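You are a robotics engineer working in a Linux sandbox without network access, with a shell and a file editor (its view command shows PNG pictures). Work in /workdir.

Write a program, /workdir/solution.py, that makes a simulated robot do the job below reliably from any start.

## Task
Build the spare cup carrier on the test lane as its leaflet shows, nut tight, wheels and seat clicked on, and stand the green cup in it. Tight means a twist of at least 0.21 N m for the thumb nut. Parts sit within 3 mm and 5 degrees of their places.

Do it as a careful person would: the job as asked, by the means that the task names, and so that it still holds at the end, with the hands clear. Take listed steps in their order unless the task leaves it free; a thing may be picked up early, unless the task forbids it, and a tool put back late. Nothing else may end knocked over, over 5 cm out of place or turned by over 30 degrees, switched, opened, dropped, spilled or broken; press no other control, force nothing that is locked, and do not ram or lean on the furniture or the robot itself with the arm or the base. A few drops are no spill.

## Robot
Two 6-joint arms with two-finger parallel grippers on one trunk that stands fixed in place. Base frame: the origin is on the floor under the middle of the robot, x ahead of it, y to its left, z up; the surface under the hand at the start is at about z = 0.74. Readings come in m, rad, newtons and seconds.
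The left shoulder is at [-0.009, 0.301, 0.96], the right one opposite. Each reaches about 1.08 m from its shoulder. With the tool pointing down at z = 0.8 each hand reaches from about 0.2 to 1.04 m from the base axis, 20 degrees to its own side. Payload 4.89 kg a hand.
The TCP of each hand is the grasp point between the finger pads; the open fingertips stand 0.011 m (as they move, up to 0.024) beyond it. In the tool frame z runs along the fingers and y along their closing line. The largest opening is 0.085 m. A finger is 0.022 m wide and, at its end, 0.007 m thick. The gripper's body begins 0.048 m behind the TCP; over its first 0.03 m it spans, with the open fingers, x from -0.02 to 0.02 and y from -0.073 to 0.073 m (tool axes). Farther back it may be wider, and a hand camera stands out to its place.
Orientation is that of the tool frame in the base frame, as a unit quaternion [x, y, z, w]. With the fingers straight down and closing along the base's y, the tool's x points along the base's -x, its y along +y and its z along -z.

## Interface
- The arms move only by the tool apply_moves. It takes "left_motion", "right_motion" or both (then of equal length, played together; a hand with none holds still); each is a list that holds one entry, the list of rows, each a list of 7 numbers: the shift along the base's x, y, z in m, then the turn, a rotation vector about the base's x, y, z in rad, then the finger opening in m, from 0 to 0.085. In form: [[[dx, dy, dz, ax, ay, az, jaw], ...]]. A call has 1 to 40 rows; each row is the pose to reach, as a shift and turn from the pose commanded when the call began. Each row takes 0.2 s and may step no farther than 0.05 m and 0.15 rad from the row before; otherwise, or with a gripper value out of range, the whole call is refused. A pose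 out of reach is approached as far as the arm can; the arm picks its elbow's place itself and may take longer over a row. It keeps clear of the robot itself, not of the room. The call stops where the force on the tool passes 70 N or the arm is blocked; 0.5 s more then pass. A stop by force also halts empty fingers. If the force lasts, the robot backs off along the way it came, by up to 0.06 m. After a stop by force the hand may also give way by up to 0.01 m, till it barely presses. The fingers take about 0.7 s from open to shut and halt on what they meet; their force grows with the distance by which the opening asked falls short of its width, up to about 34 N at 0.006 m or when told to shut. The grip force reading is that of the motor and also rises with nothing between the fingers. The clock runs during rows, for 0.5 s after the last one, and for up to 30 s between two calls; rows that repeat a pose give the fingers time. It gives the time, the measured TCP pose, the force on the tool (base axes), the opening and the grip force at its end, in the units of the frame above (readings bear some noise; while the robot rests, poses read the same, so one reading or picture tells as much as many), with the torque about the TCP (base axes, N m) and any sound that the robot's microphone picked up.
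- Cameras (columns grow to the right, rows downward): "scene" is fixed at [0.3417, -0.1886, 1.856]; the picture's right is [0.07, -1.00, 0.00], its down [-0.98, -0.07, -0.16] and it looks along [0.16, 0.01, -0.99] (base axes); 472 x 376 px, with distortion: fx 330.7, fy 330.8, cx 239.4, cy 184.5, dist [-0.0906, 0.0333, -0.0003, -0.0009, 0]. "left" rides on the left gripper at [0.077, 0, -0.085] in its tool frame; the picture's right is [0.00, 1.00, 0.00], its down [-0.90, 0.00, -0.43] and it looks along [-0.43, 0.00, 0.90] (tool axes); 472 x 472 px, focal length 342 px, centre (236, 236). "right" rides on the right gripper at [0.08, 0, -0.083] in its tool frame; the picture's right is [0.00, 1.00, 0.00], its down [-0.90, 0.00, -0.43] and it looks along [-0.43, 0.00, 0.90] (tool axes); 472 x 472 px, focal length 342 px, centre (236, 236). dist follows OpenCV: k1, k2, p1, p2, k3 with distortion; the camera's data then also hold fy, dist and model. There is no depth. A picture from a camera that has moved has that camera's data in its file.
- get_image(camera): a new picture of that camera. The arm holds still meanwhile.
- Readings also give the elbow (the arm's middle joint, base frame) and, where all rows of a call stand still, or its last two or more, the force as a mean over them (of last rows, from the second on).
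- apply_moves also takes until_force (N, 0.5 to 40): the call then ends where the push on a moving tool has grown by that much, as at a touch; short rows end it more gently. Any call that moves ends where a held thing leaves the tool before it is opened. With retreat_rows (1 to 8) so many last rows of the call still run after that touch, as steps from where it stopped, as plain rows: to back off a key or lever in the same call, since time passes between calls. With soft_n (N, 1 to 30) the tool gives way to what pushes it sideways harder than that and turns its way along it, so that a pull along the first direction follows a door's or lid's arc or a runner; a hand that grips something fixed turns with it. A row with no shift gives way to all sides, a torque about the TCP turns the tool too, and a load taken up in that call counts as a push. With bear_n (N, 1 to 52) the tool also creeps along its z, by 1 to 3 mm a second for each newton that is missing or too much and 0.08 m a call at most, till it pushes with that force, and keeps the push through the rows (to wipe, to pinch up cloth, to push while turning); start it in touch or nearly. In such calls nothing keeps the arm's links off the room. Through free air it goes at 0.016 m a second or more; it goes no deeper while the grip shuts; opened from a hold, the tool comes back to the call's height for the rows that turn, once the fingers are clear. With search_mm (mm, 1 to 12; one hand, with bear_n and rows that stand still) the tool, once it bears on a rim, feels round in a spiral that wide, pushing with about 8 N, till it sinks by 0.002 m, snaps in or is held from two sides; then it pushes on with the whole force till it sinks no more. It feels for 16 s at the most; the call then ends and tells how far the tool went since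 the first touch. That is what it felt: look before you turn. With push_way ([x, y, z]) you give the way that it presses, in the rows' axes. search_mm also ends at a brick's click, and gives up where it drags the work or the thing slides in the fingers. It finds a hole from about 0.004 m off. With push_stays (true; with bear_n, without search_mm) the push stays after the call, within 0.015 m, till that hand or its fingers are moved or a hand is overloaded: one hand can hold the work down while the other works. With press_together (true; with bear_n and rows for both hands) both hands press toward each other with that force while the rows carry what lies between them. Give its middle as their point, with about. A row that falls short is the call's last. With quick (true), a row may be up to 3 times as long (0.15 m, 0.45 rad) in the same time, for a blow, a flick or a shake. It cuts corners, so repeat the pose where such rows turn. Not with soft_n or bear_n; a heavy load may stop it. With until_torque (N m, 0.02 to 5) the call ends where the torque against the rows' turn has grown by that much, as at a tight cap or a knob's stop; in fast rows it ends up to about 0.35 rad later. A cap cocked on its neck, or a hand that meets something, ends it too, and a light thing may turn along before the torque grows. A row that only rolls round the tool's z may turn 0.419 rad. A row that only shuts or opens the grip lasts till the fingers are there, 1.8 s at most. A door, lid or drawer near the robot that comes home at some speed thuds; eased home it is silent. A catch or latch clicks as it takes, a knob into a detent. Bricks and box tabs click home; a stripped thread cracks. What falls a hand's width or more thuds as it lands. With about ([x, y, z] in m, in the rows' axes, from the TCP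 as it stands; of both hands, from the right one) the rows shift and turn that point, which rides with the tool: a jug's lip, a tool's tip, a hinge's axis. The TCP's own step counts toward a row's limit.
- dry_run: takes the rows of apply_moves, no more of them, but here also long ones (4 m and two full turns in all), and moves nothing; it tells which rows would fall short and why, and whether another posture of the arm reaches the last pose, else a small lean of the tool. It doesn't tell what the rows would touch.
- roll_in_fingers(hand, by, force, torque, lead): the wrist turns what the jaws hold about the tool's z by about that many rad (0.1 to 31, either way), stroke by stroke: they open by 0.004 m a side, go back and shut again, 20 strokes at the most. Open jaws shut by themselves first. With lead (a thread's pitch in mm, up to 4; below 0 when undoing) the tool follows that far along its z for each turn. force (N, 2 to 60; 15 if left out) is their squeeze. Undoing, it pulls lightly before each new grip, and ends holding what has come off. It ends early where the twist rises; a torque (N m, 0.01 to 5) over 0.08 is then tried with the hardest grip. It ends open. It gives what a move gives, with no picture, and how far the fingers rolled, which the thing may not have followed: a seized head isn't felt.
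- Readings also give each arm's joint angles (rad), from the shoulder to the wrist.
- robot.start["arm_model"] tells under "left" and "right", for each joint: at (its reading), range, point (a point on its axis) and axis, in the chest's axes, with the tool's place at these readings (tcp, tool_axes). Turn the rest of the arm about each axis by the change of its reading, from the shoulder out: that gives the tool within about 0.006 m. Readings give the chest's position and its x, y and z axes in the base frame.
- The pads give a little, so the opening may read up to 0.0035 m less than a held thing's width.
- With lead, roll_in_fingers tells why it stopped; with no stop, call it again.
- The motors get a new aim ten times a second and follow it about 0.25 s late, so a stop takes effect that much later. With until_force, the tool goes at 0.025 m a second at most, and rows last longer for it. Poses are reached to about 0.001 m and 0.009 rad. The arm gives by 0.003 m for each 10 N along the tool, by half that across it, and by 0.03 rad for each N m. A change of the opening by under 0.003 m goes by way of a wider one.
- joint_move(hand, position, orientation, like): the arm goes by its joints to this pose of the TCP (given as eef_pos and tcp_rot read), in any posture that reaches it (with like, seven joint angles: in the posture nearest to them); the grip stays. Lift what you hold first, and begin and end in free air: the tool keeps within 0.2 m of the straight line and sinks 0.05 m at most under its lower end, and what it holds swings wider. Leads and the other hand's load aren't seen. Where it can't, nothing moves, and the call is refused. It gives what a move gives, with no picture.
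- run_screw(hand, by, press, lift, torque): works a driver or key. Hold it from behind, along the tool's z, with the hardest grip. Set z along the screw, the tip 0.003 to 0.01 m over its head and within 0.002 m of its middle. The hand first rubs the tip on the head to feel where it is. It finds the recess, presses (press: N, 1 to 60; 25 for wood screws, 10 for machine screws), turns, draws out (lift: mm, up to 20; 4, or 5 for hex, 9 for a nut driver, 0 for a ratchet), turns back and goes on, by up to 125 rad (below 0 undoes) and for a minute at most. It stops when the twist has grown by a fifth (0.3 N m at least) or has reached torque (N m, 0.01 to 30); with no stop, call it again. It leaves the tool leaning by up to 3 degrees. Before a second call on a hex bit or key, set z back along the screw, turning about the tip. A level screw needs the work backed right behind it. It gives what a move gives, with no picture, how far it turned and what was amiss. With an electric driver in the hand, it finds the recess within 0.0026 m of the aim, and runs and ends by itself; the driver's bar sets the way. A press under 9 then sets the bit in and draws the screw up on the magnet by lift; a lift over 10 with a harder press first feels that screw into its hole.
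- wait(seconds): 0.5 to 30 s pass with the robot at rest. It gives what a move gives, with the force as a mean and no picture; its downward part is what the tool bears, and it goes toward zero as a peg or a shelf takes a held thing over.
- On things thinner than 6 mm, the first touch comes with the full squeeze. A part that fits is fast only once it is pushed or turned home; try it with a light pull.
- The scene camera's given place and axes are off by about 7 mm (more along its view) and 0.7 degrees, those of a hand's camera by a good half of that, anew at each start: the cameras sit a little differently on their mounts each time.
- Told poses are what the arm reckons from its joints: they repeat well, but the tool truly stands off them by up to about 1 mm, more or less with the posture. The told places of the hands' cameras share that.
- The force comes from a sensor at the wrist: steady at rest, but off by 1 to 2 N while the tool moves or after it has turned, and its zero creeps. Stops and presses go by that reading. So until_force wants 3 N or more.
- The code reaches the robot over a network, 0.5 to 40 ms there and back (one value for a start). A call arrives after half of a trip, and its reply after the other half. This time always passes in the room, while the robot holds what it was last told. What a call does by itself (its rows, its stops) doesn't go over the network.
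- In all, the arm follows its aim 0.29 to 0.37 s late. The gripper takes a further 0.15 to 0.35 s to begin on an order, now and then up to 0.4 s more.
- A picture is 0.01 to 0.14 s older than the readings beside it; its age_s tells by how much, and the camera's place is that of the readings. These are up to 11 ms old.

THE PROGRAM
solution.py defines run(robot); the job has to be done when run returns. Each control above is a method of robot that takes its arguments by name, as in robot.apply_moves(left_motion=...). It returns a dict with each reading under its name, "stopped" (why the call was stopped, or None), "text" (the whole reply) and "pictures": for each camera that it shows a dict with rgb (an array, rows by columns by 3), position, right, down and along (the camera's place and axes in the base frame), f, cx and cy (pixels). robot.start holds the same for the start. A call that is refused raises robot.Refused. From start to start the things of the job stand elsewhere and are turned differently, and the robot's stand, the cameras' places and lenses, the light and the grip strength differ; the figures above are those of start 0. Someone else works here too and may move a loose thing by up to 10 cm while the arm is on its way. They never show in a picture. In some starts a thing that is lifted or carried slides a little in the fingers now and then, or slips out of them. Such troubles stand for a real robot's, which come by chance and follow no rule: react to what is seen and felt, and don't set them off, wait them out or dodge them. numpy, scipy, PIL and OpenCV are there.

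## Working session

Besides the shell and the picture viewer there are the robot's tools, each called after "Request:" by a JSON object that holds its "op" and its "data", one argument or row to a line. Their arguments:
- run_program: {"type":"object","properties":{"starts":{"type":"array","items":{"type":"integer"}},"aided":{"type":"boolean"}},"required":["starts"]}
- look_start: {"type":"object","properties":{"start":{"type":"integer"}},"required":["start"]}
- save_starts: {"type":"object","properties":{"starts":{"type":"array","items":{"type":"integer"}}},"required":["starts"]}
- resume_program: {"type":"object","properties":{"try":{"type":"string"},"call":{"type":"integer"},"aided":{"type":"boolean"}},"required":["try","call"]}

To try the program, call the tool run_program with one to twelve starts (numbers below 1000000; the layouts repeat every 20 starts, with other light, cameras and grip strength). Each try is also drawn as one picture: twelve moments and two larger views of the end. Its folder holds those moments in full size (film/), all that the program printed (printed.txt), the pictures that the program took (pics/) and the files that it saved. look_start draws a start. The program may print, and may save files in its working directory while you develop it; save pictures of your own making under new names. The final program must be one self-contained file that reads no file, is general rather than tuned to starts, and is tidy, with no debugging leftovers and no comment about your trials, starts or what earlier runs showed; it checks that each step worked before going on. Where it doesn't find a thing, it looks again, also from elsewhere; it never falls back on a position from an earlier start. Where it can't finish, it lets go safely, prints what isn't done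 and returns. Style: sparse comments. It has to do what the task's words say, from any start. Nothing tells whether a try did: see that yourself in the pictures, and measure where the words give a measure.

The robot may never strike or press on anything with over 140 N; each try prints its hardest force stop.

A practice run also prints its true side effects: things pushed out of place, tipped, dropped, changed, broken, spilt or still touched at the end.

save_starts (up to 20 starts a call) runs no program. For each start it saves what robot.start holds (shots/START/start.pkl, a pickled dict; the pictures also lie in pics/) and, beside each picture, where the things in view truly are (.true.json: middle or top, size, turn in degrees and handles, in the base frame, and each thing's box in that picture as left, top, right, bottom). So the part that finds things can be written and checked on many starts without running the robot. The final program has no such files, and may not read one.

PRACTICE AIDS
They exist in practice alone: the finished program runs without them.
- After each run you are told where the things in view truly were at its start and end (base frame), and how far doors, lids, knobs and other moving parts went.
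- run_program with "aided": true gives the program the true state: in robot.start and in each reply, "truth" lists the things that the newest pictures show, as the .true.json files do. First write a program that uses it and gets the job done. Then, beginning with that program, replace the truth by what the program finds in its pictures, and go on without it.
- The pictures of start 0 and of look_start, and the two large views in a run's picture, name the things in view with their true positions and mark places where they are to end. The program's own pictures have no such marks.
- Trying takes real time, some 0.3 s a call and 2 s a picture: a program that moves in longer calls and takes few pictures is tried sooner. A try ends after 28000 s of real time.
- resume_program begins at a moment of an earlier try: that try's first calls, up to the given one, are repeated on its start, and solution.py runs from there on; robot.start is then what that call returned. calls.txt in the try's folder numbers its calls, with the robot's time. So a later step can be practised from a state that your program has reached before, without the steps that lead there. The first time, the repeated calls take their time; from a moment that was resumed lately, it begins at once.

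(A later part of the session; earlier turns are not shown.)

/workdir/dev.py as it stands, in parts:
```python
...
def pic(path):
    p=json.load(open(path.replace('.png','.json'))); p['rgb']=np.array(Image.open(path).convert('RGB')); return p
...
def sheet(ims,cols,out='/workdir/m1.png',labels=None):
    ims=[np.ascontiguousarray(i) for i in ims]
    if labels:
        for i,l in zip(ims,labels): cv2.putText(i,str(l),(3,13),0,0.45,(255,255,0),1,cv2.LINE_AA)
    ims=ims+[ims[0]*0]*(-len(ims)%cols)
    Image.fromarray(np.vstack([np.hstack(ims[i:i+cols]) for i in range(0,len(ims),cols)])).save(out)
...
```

View /workdir/runs/050_start93/film.png

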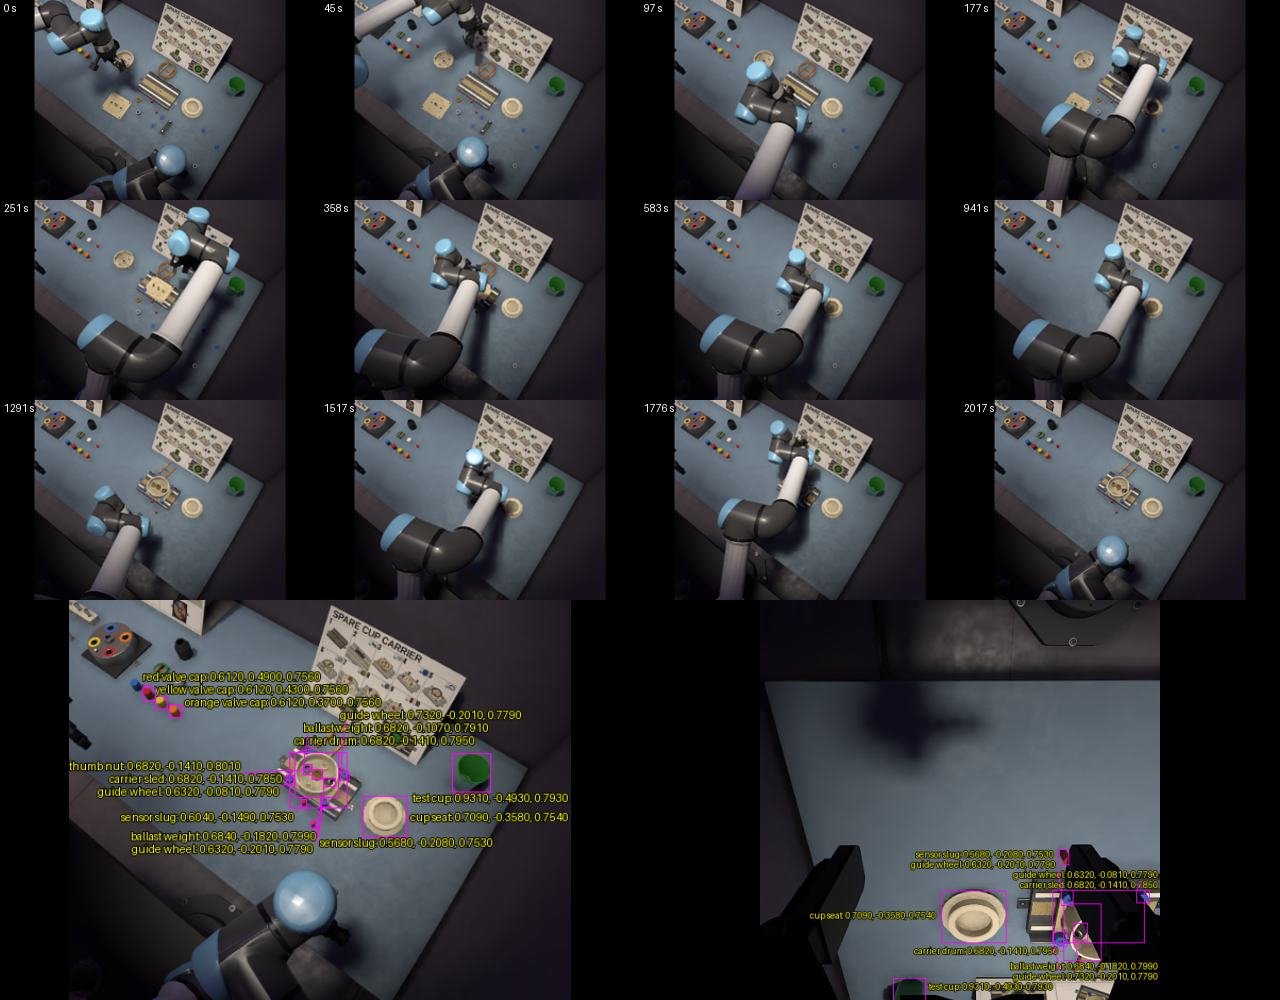

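```bash
cd /workdir; ls runs/050_start93/pics/*.png | sed 's/.*\///' | tr '\n' ' '; echo; sed -n 275,360p runs/050_start93/calls.txt | tr '\n' ';'
```

```text
000_left.png 000_right.png 000_scene.png 004_left.png 007_left.png 009_left.png 012_left.png 014_left.png 017_left.png 019_left.png 022_left.png 025_left.png 027_left.png 029_left.png 032_left.png 036_right.png 038_right.png 041_right.png 043_right.png 046_right.png 048_right.png 051_right.png 053_right.png 056_right.png 058_right.png 060_right.png 063_right.png 065_right.png 068_right.png 071_right.png 073_right.png 076_right.png 079_right.png 086_right.png 093_right.png 095_right.png 098_right.png 100_right.png 102_right.png 104_right.png 108_right.png 115_right.png 122_right.png 124_right.png 126_right.png 128_right.png 130_right.png 133_right.png 136_right.png 143_right.png 149_right.png 151_right.png 154_right.png 156_right.png 159_right.png 167_right.png 173_right.png 176_right.png 178_right.png 181_right.png 187_right.png 194_right.png 196_right.png 198_right.png 201_right.png 204_right.png 211_right.png 219_right.png 221_right.png 223_right.png 226_right.png 232_right.png 239_right.png 241_right.png 243_right.png 245_right.png 247_right.png 249_right.png 251_right.png 253_right.png 257_right.png 263_right.png 270_right.png 272_right.png 274_right.png 276_right.png 278_right.png 281_right.png 288_right.png 305_right.png 307_right.png 309_right.png 312_right.png 321_right.png 323_right.png 326_right.png 328_right.png 330_right.png 332_right.png 336_right.png 342_right.png 348_right.png 350_right.png 352_right.png 354_right.png 356_right.png 358_right.png 361_right.png 368_right.png 374_right.png 380_right.png 382_right.png 384_right.png 386_right.png 389_right.png 391_right.png 393_right.png 395_right.png 397_right.png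 400_right.png 402_right.png 404_right.png 406_right.png 408_right.png 410_right.png 412_right.png 414_right.png 416_right.png 422_right.png 424_right.png 426_right.png 428_right.png 430_right.png 432_right.png 434_right.png 436_right.png 440_right.png 442_right.png 444_right.png 446_right.png 449_right.png 451_right.png 453_right.png 455_right.png 457_right.png 459_right.png 461_right.png 463_right.png 465_right.png 467_right.png 471_right.png 473_right.png 475_right.png 478_right.png 482_right.png 484_right.png 488_right.png 490_right.png 492_right.png 494_right.png 496_right.png 498_right.png 500_right.png 503_left.png 506_left.png 509_right.png 511_right.png 514_left.png 516_left.png 518_left.png 522_left.png 524_left.png 527_right.png 530_right.png 532_right.png 536_right.png 541_right.png 543_right.png 545_right.png 547_right.png 549_right.png 551_right.png 553_right.png 556_right.png 559_left.png 561_left.png 564_right.png 566_right.png 569_left.png 571_left.png 573_left.png 575_left.png 577_left.png 579_left.png 582_right.png 584_right.png 587_right.png 589_right.png 593_right.png 595_right.png 599_right.png 601_right.png 603_right.png 605_right.png 607_right.png 609_right.png 611_right.png 613_right.png 615_right.png 617_right.png 623_right.png 627_right.png 629_right.png 631_right.png 635_right.png 637_right.png 642_right.png 644_right.png 646_right.png 648_right.png 650_right.png 652_right.png 655_right.png 657_right.png 661_right.png 665_right.png 669_right.png 671_right.png 673_right.png 675_right.png 680_right.png 682_right.png 687_right.png 689_right.png 691_right.png 693_right.png 695_right.png 697_right.png 701_right.png 703_right.png 705_right.png 707_right.png 709_right.png 711_right.png 713_right.png 717_right.png 720_right.png 724_right.png 727_right.png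 729_right.png 731_right.png 733_right.png 735_right.png 737_right.png 739_right.png 741_right.png 743_right.png 747_right.png 749_right.png 751_right.png 753_right.png 755_right.png 758_left.png 761_left.png 763_left.png 765_left.png 767_left.png 769_left.png 771_left.png 774_right.png 776_right.png 778_right.png 780_right.png 782_right.png 784_right.png 786_right.png 792_left.png 794_left.png 798_right.png 800_right.png 803_left.png 805_left.png 808_right.png 810_right.png 
275 866.9 s apply_moves;276 868.1 s apply_moves;277 870.0 s apply_moves;278 871.2 s apply_moves;279 873.1 s apply_moves;280 874.6 s apply_moves;281 874.6 s get_image;282 878.1 s apply_moves;283 878.2 s get_image;284 883.2 s apply_moves;285 885.0 s apply_moves;286 885.0 s get_image;287 886.7 s apply_moves;288 886.7 s get_image;289 888.5 s apply_moves;290 888.6 s get_image;291 890.4 s apply_moves;292 890.4 s get_image;293 892.3 s apply_moves;294 893.7 s apply_moves;295 893.8 s get_image;296 894.7 s apply_moves;297 897.0 s apply_moves;298 898.2 s apply_moves;299 899.2 s apply_moves;300 903.1 s apply_moves;301 903.2 s get_image;302 904.1 s apply_moves;303 910.5 s apply_moves;304 911.7 s apply_moves;305 913.3 s apply_moves;306 915.5 s apply_moves;307 915.5 s get_image;308 917.2 s apply_moves;309 917.3 s get_image;310 919.2 s apply_moves;311 919.3 s get_image;312 920.6 s apply_moves;313 920.6 s get_image;314 923.2 s apply_moves;315 923.2 s get_image;316 926.1 s apply_moves;317 926.1 s get_image;318 927.7 s apply_moves;319 929.0 s apply_moves;320 929.0 s get_image;321 929.9 s apply_moves;322 932.0 s apply_moves;323 933.5 s apply_moves;324 934.4 s apply_moves;325 941.4 s apply_moves;326 941.4 s get_image;327 942.4 s apply_moves;328 944.6 s apply_moves;329 950.9 s apply_moves;330 952.2 s apply_moves;331 953.6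 s apply_moves;332 953.6 s get_image;333 954.6 s apply_moves;334 961.1 s apply_moves;335 962.3 s apply_moves;336 963.9 s apply_moves;337 965.9 s apply_moves;338 966.0 s get_image;339 967.3 s apply_moves;340 967.3 s get_image;341 968.7 s apply_moves;342 968.7 s get_image;343 970.1 s apply_moves;344 970.1 s get_image;345 971.2 s apply_moves;346 972.7 s apply_moves;347 972.7 s get_image;348 976.7 s apply_moves;349 976.7 s get_image;350 983.3 s apply_moves;351 983.3 s get_image;352 986.5 s apply_moves;353 986.5 s get_image;354 990.3 s apply_moves;355 990.3 s get_image;356 993.8 s apply_moves;357 993.8 s get_image;358 998.0 s apply_moves;359 998.0 s get_image;360 1001.2 s apply_moves;
```

```bash
cd /workdir; cat src/j_build.py src/y_run.py
```

```text
class Step:
    """A part and its place in the frame of the thing that takes it; slack is how high it may seem when in (mm)."""

    def __init__(self, kind, holder, at, slack, clicks=False):
        self.kind, self.holder, self.clicks = kind, holder, clicks
        self.at, self.slack = np.array(at) * MM, slack * MM

    def place(self, holder):
        return Pose(holder.pose.p + spin(holder.pose.yaw) @ self.at, spin(holder.pose.yaw))

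    def has_dropped_in(self, thing, goal):
        """Whether a part that left the fingers lies just where it belongs and needs nothing more."""
        aligned = thing.shape.round or abs(wrap(thing.pose.yaw - goal.yaw, np.pi)) < 0.05
        there = norm(thing.pose.p - goal.p) < 2.5 * MM and thing.pose.tilt < 0.06 and aligned
        return there and not self.clicks and self.kind != 'nut'


STEPS = [
    Step('clamp', 'lane', (0, 0, 14.4), 3.4),
    Step('sled', 'clamp', (0, 0, 10.1), 6),
    *[Step('wheel', 'sled', (x, y, 6.9), 5, clicks=True) for x, y in CORNERS],
    Step('seal', 'sled', (0, 0, 6.3), 8),
    Step('drum', 'sled', (0, 0, 11.6), 6),
    Step('nut', 'sled', (0, 0, 29.5), 3),
    *[Step('weight', 'clamp', (33 * s, 0, 25.9), 6) for s in SIDES],
    *[Step('slug', 'drum', (0, 38 * s, 4.2), 3.4) for s in SIDES],
    Step('seat', 'drum', (0, 0, 32.7), 3.4, clicks=True),
    Step('cup', 'seat', (0, 0, 10.2), 7),
]
THREAD_LENGTH, THREAD_PITCH = 7 * MM, 1.25
PUSH_RADIUS, PUSH_HEIGHT = 37 * MM, 2.9 * MM  # where shut fingertips bear on the seal's inside, just over the ridge
NUT_TORQUES = (0.3, 0.3, 0.3, 0.27, 0.25, 0.235)  # N m, less each time that the fingers may have slipped first


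class Builder(Handler):
    """Puts the carrier together."""

    def part(self, kind):
        return next(thing for thing in self.things if thing.kind == kind)

    def inspect(self, arm, thing, hover):
        views = [self.look_down_on(arm, thing, hover), self.look_from(arm, hover)]
        scores, rise = self.measure(thing, views)
        return max(scores) > 0.3, rise

    def insert(self, step, arm, goal):
        """Lowers the part into its place, feeling round for it and pushing it home where that is needed."""
        snaps = arm.snaps

        def is_in(slack):
            return arm.snaps > snaps if step.clicks else abs(arm.load_above(goal)) < slack

        for reach in (4, 6):
            self.lower(arm, goal)
            if arm.holds and not is_in(0) and arm.load_above(goal) > 0.65 * step.slack and step.kind != 'seal':
                arm.press(12, search_mm=reach)
            for force in (20, 32) if step.clicks else ():
                if arm.holds and not is_in(0) and abs(arm.load_above(goal)) < step.slack:
                    arm.press(force)
            if is_in(step.slack):
                arm.load.askew = False
                return
            arm.check_grip()
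            if step.kind in ('wheel', 'nut') and arm.load.has_fallen and arm.load_above(goal) < step.slack:
                raise UpsideDown(f'the {step.kind} does not take hold, so it will be turned over')
            self.lift(arm)
        raise Trouble(f'the {step.kind} does not go into its place')

    def tighten(self, arm, goal, torques):
        """Runs the held nut down its thread; tells whether it got tight and how far above its place it ended."""
        nut, in_hand = arm.load, arm.in_hand
        arm.unload()
        for torque in torques:
            arm.screw(25, THREAD_PITCH, torque=torque)
            nut.pose = arm.pose * in_hand
            if arm.stopped or nut.pose.p[2] < goal.p[2] - 3 * MM:
                break
        tight, high = 'torque asked for' in arm.stopped, nut.pose.p[2] - goal.p[2]
        nut.pose = goal.moved(max(high, 0) * UP)
        self.clear(arm)
        return tight, high

    def screw_down(self, step, way, goal, hover):
        arm, nut = way.arm, way.thing
        arm.advance = 0
        for attempt in range(3):
            tight, high = self.tighten(arm, goal, NUT_TORQUES[2 * attempt:])
            # The fingers creep up the nut as they turn it, so the turns count as much as the hand's height.
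            if tight and (high + max(THREAD_LENGTH - arm.advance, 0)) / 2 < step.slack:
                return
            nut.pose = goal.moved(THREAD_LENGTH / 2 * UP)
            seen, rise = self.inspect(arm, nut, hover.moved(0.01 * UP))
            if not seen and not tight:
                raise Misplaced(nut, 'is not on its thread')
            if attempt < 2:
                self.take_hold(Transfer(0, arm, nut, way.grasp, nut.pose.moved(seen * rise * UP), goal))
                if tight:
                    arm.screw(-2 * np.pi, THREAD_PITCH)
        raise Failure('the nut does not get tight in its place')

    def sits(self, step, arm, thing, goal, hover):
        for raised in (0.02, 0.05):
            thing.pose = goal
            seen, rise = self.inspect(arm, thing, hover.moved(raised * UP))
            if seen and abs(rise) < step.slack and norm(thing.pose.p - goal.p) < 3.5 * MM:
                return True
        return False

    def push_seal(self, arm, seal, middle):
        """Pushes the seal from inside with shut fingers toward the middle, as straight as the posts allow."""
        relief, pushes = self.relief, []
        for yaw, side in itertools.product(np.radians(np.arange(0, 360, 5)), SIDES):
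            out = side * attitude(yaw)[:, 1]
            end = Pose(middle + PUSH_RADIUS * out + (PUSH_HEIGHT + fingertip(0)) * UP, attitude(yaw))
            gain = (middle - seal.pose.p) @ out
            start = end.moved(-(gain + 4.4 * MM) * out)
            if gain > 0 and (cost := relief.admits(arm, start, 0)) is not None:
                pushes.append((cost - 2 * gain / MM + 0.2 * angle_between(start.R, arm.aim.R), start, end))
        if not pushes:
            raise Trouble('there is no way to push the seal')
        _, start, end = min(pushes, key=lambda push: push[0])
        arm.jaw = 0
        self.travel(arm, self.hover(start, [0, arm.width]))
        if not arm.feel(start, 4):
            arm.feel(end, 4, step=MM)
            arm.move([start])
        self.clear(arm)

    def centre(self, arm, seal, sled, hover):
        """Brings the seal round its ridge; the drum would pinch one that lies across it."""
        for _ in range(4):
            views = [self.look_down_on(arm, seal, hover), self.look_from(arm, hover.moved(0.02 * UP))]
            seen = all(max(self.measure(thing, views)[0]) > 0.3 for thing in (seal, sled))
            middle = sled.pose.at_height(seal.pose.p[2]).p
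            if not seen or norm(middle - seal.pose.p) < 1.8 * MM:
                return
            self.push_seal(arm, seal, middle)
        raise Misplaced(seal, 'does not get round its ridge')

    def skew(self, views):
        """How far the carrier is turned against the lane, judged by its wheels; zero if they do not show."""
        shape, others = SHAPES['four wheels'], [self.part('drum').body]
        straight_on = Pose(self.part('sled').pose.p, self.lane.pose.R)
        shifts = np.array(list(itertools.product(range(-3, 4), range(-3, 4), [0]))) * MM
        poses = [straight_on.spun(yaw) for yaw in np.radians(np.arange(-4, 4.1, 0.5))]
        scores = np.array([support(shape, pose, views, others, shifts) for pose in poses])
        which, shift = np.unravel_index(scores.argmax(), scores.shape)
        pose = fit(shape, poses[which].moved(shifts[shift]), views, LEVEL, others)[0]
        return wrap(pose.yaw - straight_on.yaw) * (support(shape, pose, views, others)[0] > 0.25)

    def straighten(self, arm, hover):
        """Turns the carrier back in line with the lane, as the nut drags it round within its play."""
        drum, like = self.part('drum'), attitude(swing_and_yaw(hover.R)[1], lean=0.31)
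        for _ in range(2):
            views = []
            for _ in range(2):
                views.append(self.look_at(arm, drum.middle, 0.23, like, unlike=views))
            skew = self.skew(views)
            way = abs(skew) > np.radians(1) and self.plan([drum], drum.pose, WALL_GRASPS)
            if not way:
                return
            arm = way.arm
            try:
                self.take_hold(way)
                arm.move([Pose(drum.pose.p, spin(-skew * k)) * arm.aim.moved(-drum.pose.p) for k in (0.3, 0.6, 1)])
            finally:
                if arm.load:
                    self.let_go(arm, way.grasp)
                self.clear(arm)

    def put_in(self, step, way):
        arm, thing, grasp, holder = way.arm, way.thing, way.grasp, self.part(step.holder)
        self.engage(arm)
        arm.jaw = OPEN
        hover = self.hover(way.goal * grasp.pose, [grasp.width, OPEN], grasp.pose.inv()(thing.shape.points))
        yaw = way.goal.yaw - holder.pose.yaw
        if not self.inspect(arm, holder, hover)[0]:
            raise Trouble(f'the {holder.kind} is not seen in its place')
        goal = step.place(holder).spun(yaw)
        self.take_hold(way)
        self.lift(arm)
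        if step.kind == 'nut':
            self.insert(step, arm, goal.moved(THREAD_LENGTH * UP))
            self.screw_down(step, way, goal, hover)
        else:
            self.insert(step, arm, goal)
            self.let_go(arm, grasp)
            thing.pose = goal
            if step.kind == 'seal':
                self.centre(arm, thing, holder, hover)
            if not step.clicks and not self.sits(step, arm, thing, goal, hover):
                raise Misplaced(thing, 'is not seen in its place')
            if step.kind == 'cup' and norm(thing.pose.p - goal.p) > 2.6 * MM:
                raise Trouble('the cup stands off the middle of the seat')
        thing.fixed = True
        if step.kind == 'nut':
            try:
                self.straighten(arm, hover)
            except Trouble as trouble:
                print(trouble)

    def recover(self, way, trouble):
        """Frees the hand after a trouble and finds the part again if it is lost."""
        arm, thing = way.arm, way.thing
        lost = trouble.thing if isinstance(trouble, Misplaced) else None
        if arm.holds:
            self.put_back(way)
        if arm.holds:
            raise Failure(f'the {thing.kind} cannot be set down')
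        if arm.load:
            arm.unload()
            lost, thing.has_fallen = thing, True
        elif isinstance(trouble, UpsideDown):
            thing.pose = thing.pose * thing.shape.end_for_end
        if self.active is arm:
            self.clear(arm)
        if lost:
            self.find_again(lost)

    def choose(self, spare, goal, tried):
        """The next transfer and what to do with it; a part that lies astray comes first, as it may be in the way."""
        kind = spare[0].kind
        choices = [grasp for grasp in GRASPS[kind] if grasp.axial or kind != 'nut']
        astray = [thing for thing in spare if thing.toppled or thing.askew]
        for group in (astray, [thing for thing in spare if thing not in astray]):
            if way := self.plan([thing for thing in group if not thing.toppled], goal, choices, tried):
                return way, True
            for thing in group:
                if way := self.plan_detour(thing, goal, choices, tried):
                    return way, False
        return None, False

    def install(self, step):
        tried, doubted = [], False
        for _ in range(20):
            spare = [thing for thing in self.things if thing.kind == step.kind and not thing.fixed]
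            goal = step.place(self.part(step.holder))
            for thing in spare:
                if step.has_dropped_in(thing, goal):
                    thing.fixed, thing.askew, thing.pose = True, False, Pose([*thing.pose.p[:2], goal.p[2]], goal.R)
                    return
            way, to_goal = self.choose(spare, goal, tried)
            if way is None:
                if doubted:
                    raise Failure(f'there is no way to grip the {step.kind}')
                doubted = True
                for thing in spare:
                    self.find_again(thing)
                continue
            try:
                if to_goal:
                    self.put_in(step, way)
                else:
                    self.shift(way)
            except Trouble as trouble:
                print(trouble)
                tried.append(way.start.R @ way.grasp.pose.R)
                self.recover(way, trouble)
            if way.thing.fixed:
                return
        raise Failure(f'the {step.kind} could not be put in its place')

    def build(self, steps):
        """Does the steps in their order and strikes each off the list once it is done."""
        self.survey()
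        self.find_parts()
        while steps:
            self.install(steps[0])
            steps.pop(0)

    def retire(self):
        """Sets down what a hand still holds and takes the hand out of the way."""
        arm = self.active
        if arm and arm.holds:
            arm.feel(arm.aim.moved(-0.25 * UP), 5, step=5 * MM)
            arm.unload()
            arm.grip(min(arm.width + 6 * MM, OPEN))
        if arm:
            self.clear(arm)
            self.park(arm)


def run(robot):
    builder, steps = Builder(robot), list(STEPS)
    for phase in (lambda: builder.build(steps), builder.retire):
        try:
            phase()
        except Exception as problem:  # whatever it is, the hand still has to let go and leave
            print(f'stopped by {type(problem).__name__}: {problem}')
    if steps:
        print('not done:', ', '.join(step.kind for step in steps))
    else:
        print('the carrier is built and the cup stands in it')
```

```bash
cd /workdir; grep -n "roll_in" runs/050_start93/calls.txt | tr '\n' ';'; python - <<'E'
from dev import *
d='runs/050_start93/pics/'
ns=[336,342,348,350,352,354,356,358,361,368,374,380,382,384,386,389,391,393]
ims=[cv2.resize((255*(pic(d+f'{n:03d}_right.png')['rgb']/255.)**0.7).astype('uint8'),(300,300),interpolation=cv2.INTER_AREA) for n in ns]
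sheet(ims,6,labels=ns)
E
cat src/i_job.py
```

```text
257:257 519.5 s roll_in_fingers;258:258 583.0 s roll_in_fingers;259:259 662.1 s roll_in_fingers;260:260 732.2 s roll_in_fingers;261:261 798.9 s roll_in_fingers;262:262 847.4 s roll_in_fingers;

class Handler(Planner):
    """Picks parts up and sets them down."""

    def look_from(self, arm, pose):
        self.travel(arm, pose)
        return arm.look()

    def look_down_on(self, arm, thing, hover):
        """A picture from straight above the thing, with the tool turned about as it is at the hover."""
        jaw, top = arm.jaw, np.r_[thing.middle[:2], thing.points[:, 2].max()]
        like = attitude(swing_and_yaw(hover.R)[1], lean=0.31)
        view = self.look_at(arm, top, 0.15 + 0.6 * min(thing.shape.reach, 0.09), like, steer=0.6)
        arm.jaw = jaw
        return view

    def measure(self, thing, views):
        """Corrects a thing's pose; tells how well each picture shows it and how much higher than taken it seems."""
        shape, pose, others = thing.shape, thing.pose, self.around(thing)
        grid = np.arange(-4, 4.1, 0.5) * MM if not thing.toppled else np.arange(-12, 12.1, 0.75) * MM  # it may roll
        shifts = np.array(list(itertools.product(grid, grid, [0])))
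        start = pose.moved(shifts[support(shape, pose, views[:1], others, shifts).argmax()])
        seen = fit(shape, start, views, ASKEW if thing.askew else LEVEL, others, (5, 4, 3, 2, 2, 1.5), prior=pose)[0]
        thing.pose = seen if thing.askew else seen.at_height(pose.p[2])
        return [support(shape, seen, [view], others)[0] for view in views], seen.p[2] - pose.p[2]

    def check_way(self, way):
        """Looks over the stretch along which the part is to be carried."""
        middle, length = (way.start.p + way.goal.p) / 2, norm(way.goal.p - way.start.p)
        views = []
        if length > 0.17:
            with contextlib.suppress(Trouble):
                views.append(self.look_at(way.arm, middle, 0.18 + 0.5 * length))
        self.check_places(views, way.thing)

    def take_hold(self, way):
        """Looks closely at the part and closes the fingers on it."""
        arm, thing, grasp = way.arm, way.thing, way.grasp
        self.check_way(way)
        thing.pose, arm.jaw = way.start, grasp.wide
        views = []
        for least in (0.27, 0.2):
            hover = self.hover(thing.pose * grasp.pose, [grasp.width])
            views.append(self.look_from(arm, hover) if views else self.look_down_on(arm, thing, hover))
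            scores, rise = self.measure(thing, views)
            in_view = views[-1].sees(thing.points, self.around(thing)).mean() > 0.25
            if in_view and scores[-1] < least or abs(rise) > 7 * MM:
                raise Misplaced(thing)
        self.check_places(views, thing)
        tool = thing.pose * grasp.pose
        arm.move(straight(arm.aim, tool.at_height(arm.aim.p[2])))
        if arm.feel(tool, 5, step=4 * MM) and arm.pose.p[2] > tool.p[2] + 2 * MM:
            raise Misplaced(thing, 'or something near it stopped the fingers')
        arm.grip(grasp.width - 4.5 * MM if grasp.frail else 0)
        if abs(arm.width - grasp.width) > 3.5 * MM:
            width = arm.width
            arm.grip(grasp.wide)
            raise Misplaced(thing, f'was missed; the fingers closed to {width / MM:.0f} mm')
        held = arm.pose.inv() * thing.pose
        arm.take(thing, held.moved([0, grasp.pose.inv().p[1] - held.p[1], 0]))

    def lift(self, arm):
        arm.withdraw(self.hover(arm.aim, [arm.width], arm.load_points, least=CLEARANCE))

    def check_hold(self, arm):
        """Looks how the part lies in the fingers; it may have slid down or turned between them."""
        view = arm.look()
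        arm.check_grip()
        shape, held, axes = arm.load.shape, view.tool * arm.in_hand, spin(swing_and_yaw(view.tool.R)[1])
        grip, large = view.tool([0, 0, fingertip(arm.width) - 5 * MM]), arm.load.kind in LARGE

        def fitted(drops, turns):
            asides = range(-8, 9) if large else [0]
            shifts = np.array(list(itertools.product(asides, np.arange(-2.4, 2.5, 0.8), drops))) * MM @ axes.T
            swung = [Pose(grip, turn(angle * axes[:, 1])) * held.moved(-grip) for angle in np.radians(turns)]
            scores = np.array([support(shape, pose, [view], shifts=shifts) for pose in swung])
            which, shift = np.unravel_index(scores.argmax(), scores.shape)
            loose = [MM if large else 0.15 * MM, 0.7 * MM, 1.5 * MM, 0.02, 0.03 if large else 0.005, 0.02]
            pose = fit(shape, swung[which].moved(shifts[shift]), [view], loose, spans=(4, 3, 2, 2, 1.5), axes=axes)[0]
            return support(shape, pose, [view])[0], pose

        score, pose = fitted(np.arange(-3.5, 1.1, 0.5), [0])
        other, slid = fitted(np.arange(-13, -3.9, 0.6), range(-12, 13, 4) if large else [0])
        has_slid = other > score + 0.12 and slid.p[2] < held.p[2] - 4 * MM
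        arm.in_hand = view.tool.inv() * (slid if has_slid else pose.at_height(held.p[2]))
        return max(score, other)

    def lower(self, arm, goal):
        """Carries the part over the goal, lowers it and tells whether it touched."""
        self.travel(arm, self.hover(goal * arm.in_hand.inv(), [arm.width], arm.load_points).moved(SLIDE * UP))
        self.check_hold(arm)
        tool = goal * arm.in_hand.inv()
        arm.move(straight(arm.aim, tool.at_height(arm.aim.p[2])))
        return arm.feel(tool.moved(-7 * MM * UP), 8)

    def let_go(self, arm, grasp):
        arm.unload()
        arm.grip(min(max(grasp.ajar, arm.width + 4 * MM), OPEN))
        if grasp.frail:
            arm.feel(arm.aim * Pose(-0.035 * UP), 6, step=4 * MM)
        self.clear(arm)

    def clear(self, arm):
        arm.withdraw(self.hover(arm.aim, [arm.width, OPEN], least=0))
        arm.jaw = OPEN

    def set_down(self, arm, grasp, goal):
        thing = arm.load
        if not self.lower(arm, goal):
            arm.feel(arm.aim.moved(-15 * MM * UP), 6)
        arm.check_grip()
        if arm.load_above(goal) > 12 * MM:
            raise Trouble(f'the {thing.kind} did not come down on the table')
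        self.let_go(arm, grasp)
        thing.pose, thing.askew = goal, False

    def shift(self, way):
        self.take_hold(way)
        self.lift(way.arm)
        self.set_down(way.arm, way.grasp, way.goal)

    def put_back(self, way):
        """Frees the hand of a part that it still holds, at the spot that the part came from or at another."""
        arm, thing = way.arm, way.thing
        for spot in [way.start][thing.askew:] + self.free_spots(thing)[:16:4]:
            tools = ((same, same.moved(SLIDE * UP) * arm.in_hand.inv()) for same in same_poses(thing, spot))
            places = [same for same, tool in tools if self.relief.admits(arm, tool, way.grasp.ajar) is not None]
            if places and arm.holds:
                try:
                    self.lift(arm)
                    return self.set_down(arm, way.grasp, min(places, key=lambda p: angle_between(p.R, way.start.R)))
                except Trouble as trouble:
                    print(trouble)
```

View /workdir/m1.png

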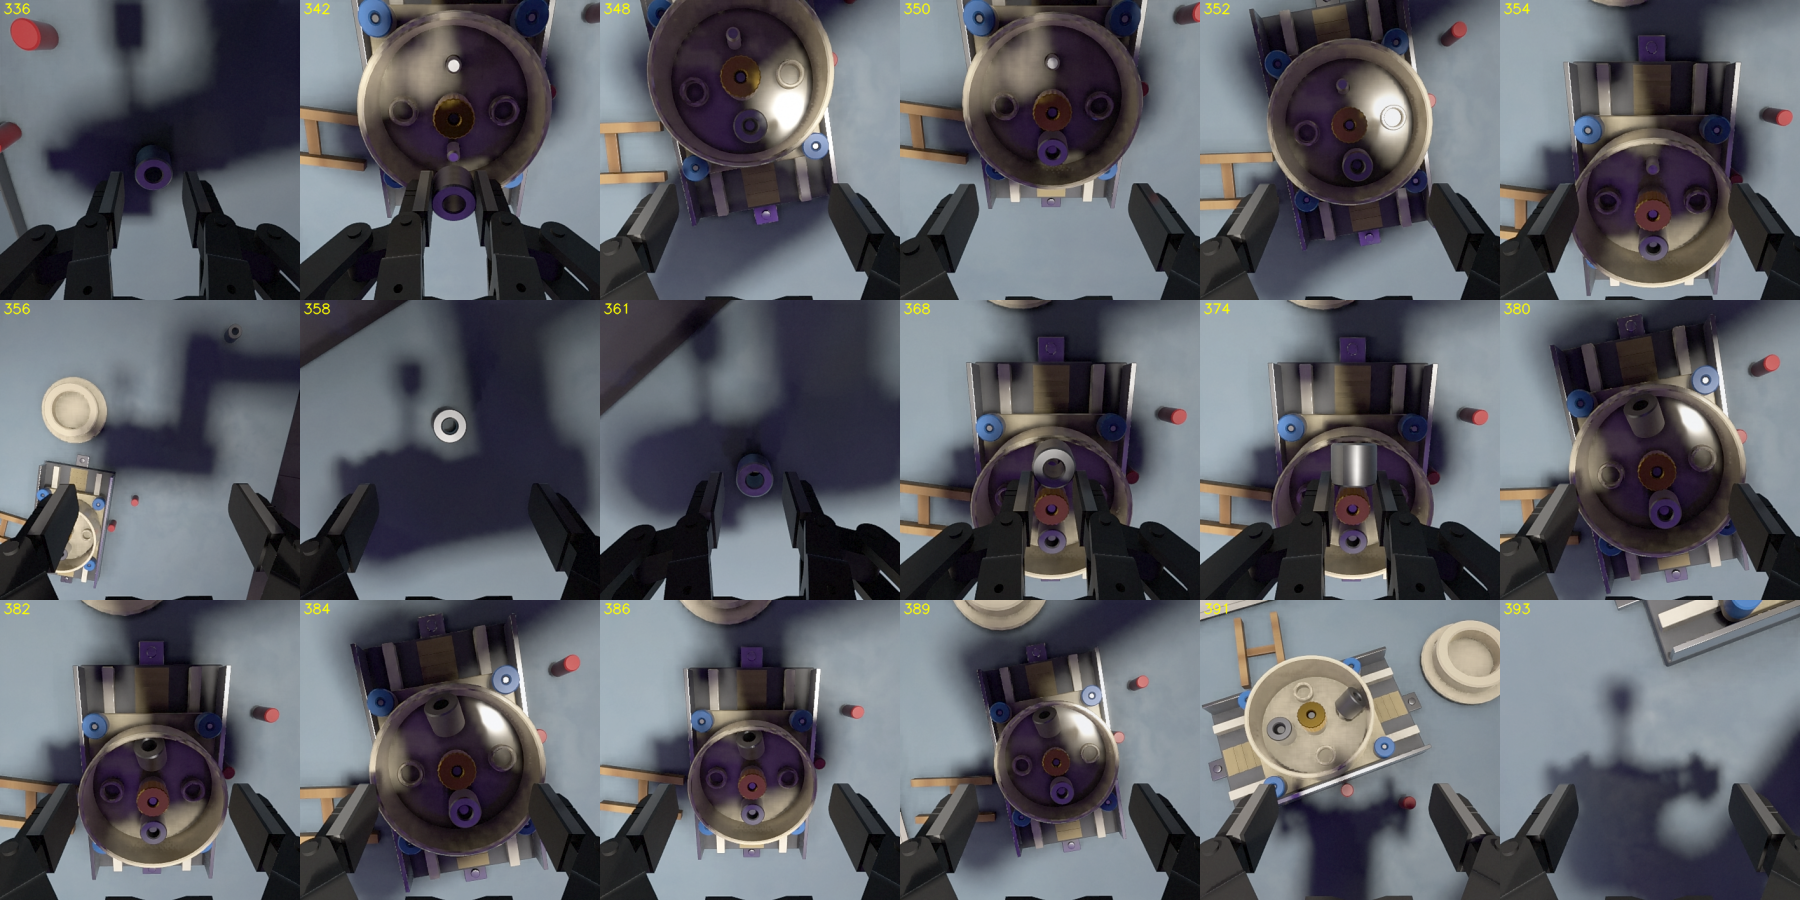

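```bash
cd /workdir; grep -n "check_hold" -B1 -A8 src/z_debug.py | cut -c1-260; grep -n "weight\|slug" src/b_parts.py src/h_grasps.py | cut -c1-200; grep -n "^def support" -A22 src/c_vision.py; grep -n "^class View" -A28 src/c_vision.py; cat dev.py | head -40; grep -h "hold" runs/043_start104/log.txt | head -20; nproc
```

```text
66-    log('FOUND', t.kind, (t.middle * 1000).round(), f'tilt {np.degrees(t.pose.tilt):.0f}', f'cpu {time.process_time() - t0:.0f}')
67:@wrapm(Builder, 'check_hold')
68-def _(orig, B, arm):
69-    th = arm.load; before = arm.in_hand
70-    try: r = orig(B, arm)
71-    finally: RECS.append(('hold', th.kind, [len(VIEWS) - 1], raw(arm.pose * arm.in_hand), [(th.kind, raw(arm.pose * before))]))
72-    log('  hold', th.kind, f'{r:.2f}', dpose(arm.in_hand, before), f'w {arm.width / MM:.1f}/{arm.held_width / MM:.1f}', true_off(arm)); return r
73-@wrapm(Builder, 'lower')
74-def _(orig, B, arm, goal):
75-    STATE['goal'] = goal
src/b_parts.py:24:    'weight': Shape(Tube(12.2, 0.2, 21.8, bore=6.1)),
src/b_parts.py:25:    'slug': Shape(Tube(6.9, 0.6, 25.9)),
src/h_grasps.py:73:    'weight': cylinder_grasps(24.9, 3, 8),
src/h_grasps.py:74:    'slug': cylinder_grasps(14, 8, 12),
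src/h_grasps.py:83:    'weight': righting_grasps(24.9, 3, 12.2),
src/h_grasps.py:84:    'slug': righting_grasps(14, 3, 6.9),
119:def support(shape, pose, views, others=(), shifts=np.zeros((1, 3)), way=None):
120-    """For each shift of the shape, how well the pictures show its edges (1 at best), or those that run one way."""
121-    total, count = np.zeros(len(shifts)), np.full(len(shifts), 3.0)
122-    for view in views:
123-        P, unshifted, normal = view.edges(shape, pose, others)
124-        uv = view.pixels(P + shifts[:, None])
125-        weight = view.at(view.free, uv) * np.float32(view.at(view.light, uv))
126-        if way is not None:
127-            run = view.pixels(P + 1e-4 * way) - unshifted
128-            weight = weight * (1 - (np.sum(run * normal, axis=1) / norm(run)) ** 2) ** 4
129-        chamfer = (0.35 * MM * view.f / norm(P - view.pose.p))[:, None] * normal
130-        agreement = [(view.at(view.lines, uv + k * chamfer) * (normal @ [1, -1j]) ** 2).real for k in (-1, 0, 1)]
131-        total += np.sum(weight * np.max(agreement, axis=0), axis=1)
132-        count += weight.sum(axis=1)
133-    return total / count
134-
135-
136-def fit(shape, pose, views, loose, others=(), spans=(3, 2.5, 2, 1.5, 1.5), axes=np.eye(3), prior=None):
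137-    """Moves a shape onto the pictures' edges; loose tells how far it may shift and turn about the axes."""
138-    frame = np.kron(np.eye(2), axes)
139-    stiffness = frame @ np.diag(1 / np.square(loose)) @ frame.T
140-    prior = prior or pose
141-    for span in spans:
8:class View:
9-    """One picture of a hand's camera, with its edges."""
10-
11-    def __init__(self, picture, arm):
12-        self.reported, self.arm, self.jaw = camera_pose(picture), arm, arm.width
13-        self.f, self.centre = picture['f'], np.array([picture['cx'], picture['cy']]) - 0.5
14-        rgb = np.asarray(picture['rgb'], np.float32)[..., :3]
15-        self.log = cv2.GaussianBlur(np.log(rgb + 12), (0, 0), 0.6)
16-        smooth = cv2.GaussianBlur(self.log, (0, 0), 0.6)
17-        slope = cv2.Sobel(smooth, -1, 1, 0, scale=1 / 8) + 1j * cv2.Sobel(smooth, -1, 0, 1, scale=1 / 8)
18-        doubled = np.mean(slope ** 2, axis=2)
19-        size = np.sqrt(np.abs(doubled))
20-        grain = cv2.medianBlur(np.clip(size * 2000, 0, 255).astype(np.uint8), 31) / np.float32(2000)
21-        grain = np.hypot(np.minimum(grain, 0.03), 0.004)
22-        crest = np.maximum(size - 0.8 * cv2.GaussianBlur(size, (0, 0), 2.5), 0) ** 2
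23-        self.lines = np.complex64(doubled / (size ** 2 + 1e-12) * crest / (crest + (1.5 * grain) ** 2))
24-        self.grain = np.float16(grain)
25-        self.light = np.float16(np.clip(cv2.GaussianBlur(rgb.mean(axis=2), (0, 0), 4) / 50, 0.1, 1))
26-        self.free = self.beside_fingers()
27-
28-    @property
29-    def told(self):
30-        return Pose(self.reported.p + self.arm.offset, self.reported.R)
31-
32-    @property
33-    def pose(self):
34-        return self.told * self.arm.mount_error
35-
36-    @property
import glob,json,pickle,sys,time
for f in sorted(glob.glob('/workdir/src/[a-y]_*.py')): exec(compile(open(f).read(),f,'exec'))
from PIL import Image
np.set_printoptions(precision=4,suppress=True,linewidth=170)
class FakeArm:
    offset=np.zeros(3)
    def rebase(s,o): s.offset=o
    def __init__(s,start,side,err=None):
        p=start['pictures'][side]
        tool=Pose(start[side+'_eef_pos'],Rotation.from_quat(start[side+'_tcp_rot']).as_matrix())
        s.mount=tool.inv()*Pose(p['position'],Rotation.from_matrix(np.array([p['right'],p['down'],p['along']]).T).as_matrix())
        s.mount_error=Pose([0,0,0]) if err is None else Pose(np.array(err[:3])*MM,turn(np.array(err[3:])*MM)); s.calibrated=err is not None; s.width=0.085
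def pic(path):
    p=json.load(open(path.replace('.png','.json'))); p['rgb']=np.array(Image.open(path).convert('RGB')); return p
def shot(i): return pickle.load(open(f'/workdir/shots/{i%20}/start.pkl','rb'))
def truth(i): return json.load(open(f'/workdir/shots/{i%20}/pics/000_scene.true.json'))['things']
def draw(v,items=(),gamma=0.6,k=1,crop=None,N=472,mask=True):
    im=(255*(v.rgb/255.)**gamma).astype('uint8')
    if mask:
        e=(cv2.dilate(v.free,np.ones((3,3),'uint8'))!=v.free); im[e]=(0,255,255)
    A=np.array([[k,0,0],[0,k,0]],float)
    if crop is not None:
        uv=v.pixels(crop[1](np.vstack([p for p,_ in crop[0].rims]))).clip(0,472)
        m=(uv.max(0)+uv.min(0))/2; hs=(uv.max(0)-uv.min(0)).max()/2+14; k=N/2/hs
        A=np.array([[k,0,N/2-k*m[0]],[0,k,N/2-k*m[1]]])
    else: N=int(472*k)
    im=cv2.warpAffine(im,A,(N,N),flags=cv2.INTER_CUBIC)
    for j,(sh,ps) in enumerate(items):
        _,uv,_=v.edges(sh,ps)
        for u in uv@A[:,:2].T+A[:,2]: cv2.circle(im,tuple((u*16).astype(int).tolist()),13,[(255,0,0),(0,255,0),(255,255,0)][j%3 if crop is not None else 0],-1,cv2.LINE_AA,4)
    return im
def sheet(ims,cols,out='/workdir/m1.png',labels=None):
    ims=[np.ascontiguousarray(i) for i in ims]
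    if labels:
        for i,l in zip(ims,labels): cv2.putText(i,str(l),(3,13),0,0.45,(255,255,0),1,cv2.LINE_AA)
    ims=ims+[ims[0]*0]*(-len(ims)%cols)
    Image.fromarray(np.vstack([np.hstack(ims[i:i+cols]) for i in range(0,len(ims),cols)])).save(out)
NAMES={'belt clamp':'clamp','carrier sled':'sled','drum seal':'seal','carrier drum':'drum','ballast weight':'weight','sensor slug':'slug','test cup':'cup','guide wheel':'wheel','thumb nut':'nut','cup seat':'seat'}
def load_run(d,upto=10**9,pick=None):
    m=pickle.load(open(d+'/meta.pkl','rb')); arms={}
[66 p30 157s]   hold cup 0.85 d [-0.61 -3.81 -0.48] rot [ 0.5  -0.09 -0.01] w 4.8/4.8 true [0.4 1.2 0. ] tilt 1
[87 p36 195s]   hold clamp 0.78 d [-1.37  0.02 -0.8 ] rot [-0.01 -0.15  0.09] w 75.9/75.9 true [-0.   0.1 -0.6] tilt 0
[112 p44 227s]   hold sled 0.54 d [ 0.61 -0.12  0.  ] rot [-0.1   0.13  0.  ] w 16.1/16.1 true [-0.5 -0.1 -0.6] tilt 0
[137 p52 269s]   hold wheel 0.54 d [-0.01 -0.1  -0.  ] rot [-0.05  0.02 -0.  ] w 22.0/22.0 true [-0.8 -0.2  0.6] tilt 0
[159 p58 302s]   hold wheel 0.55 d [0.   0.03 0.  ] rot [-0.19 -0.01 -0.  ] w 21.1/21.1 true [ 0.5 -0.2  0.1] tilt 0
[180 p64 336s]   hold wheel 0.58 d [-0.01  0.08 -0.  ] rot [0.07 0.01 0.01] w 21.6/21.6 true [-0.2 -0.3  0.7] tilt 0
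[200 p69 371s]   hold wheel 0.57 d [-0.    0.16  0.  ] rot [-0.04 -0.03 -0.  ] w 22.0/22.0 true [1.4 0.3 0.4] tilt 0
[224 p74 421s]   hold seal 0.66 d [-4.12 -0.26 -0.73] rot [-1.21 -3.13 -0.25] w 11.7/12.3 true [ 0.8 -0.6  2.6] tilt 5
[251 p82 477s]   hold drum 0.66 d [-1.51  0.1   0.01] rot [ 0.14 -0.22  0.08] w 24.9/24.9 true [-0.  -1.1 -0.2] tilt 0
[277 p90 514s]   hold nut 0.72 d [-0.    0.19  0.  ] rot [ 0.07 -0.01  0.  ] w 27.9/27.9 true [-0.3 -1.  -0.2] tilt 0
[303 p98 669s]   hold weight 0.69 d [-0.01  0.09 -0.  ] rot [ 0.08 -0.02  0.  ] w 24.9/24.9 true [-0.5 -1.   0. ] tilt 0
[328 p106 710s]   hold weight 0.67 d [-0.   -0.04 -0.  ] rot [ 0.18 -0.    0.  ] w 24.4/24.4 true [-0.3 -1.3  0.4] tilt 1
[351 p113 750s]   hold slug 0.49 d [-0.01 -0.01  0.  ] rot [ 0.12 -0.01 -0.  ] w 14.1/14.1 true [-0.2 -0.5 -0.1] tilt 0
[378 p121 810s]   hold slug 0.46 d [0.   0.74 0.01] rot [-0.09 -0.   -0.  ] w 13.6/13.6 true [-0.6 -1.3  0.6] tilt 0
[403 p129 844s]   hold seat 0.59 d [ 0.26 -0.54  0.  ] rot [ 0.38  0.1  -0.  ] w 15.6/15.6 true [-0.  -0.8  0.5] tilt 0
[425 p135 880s]   hold cup 0.77 d [-1.53 -4.02 -0.51] rot [0.39 0.34 0.04] w 4.8/4.8 true [-0.  -0.8 -0.2] tilt 1
2
```

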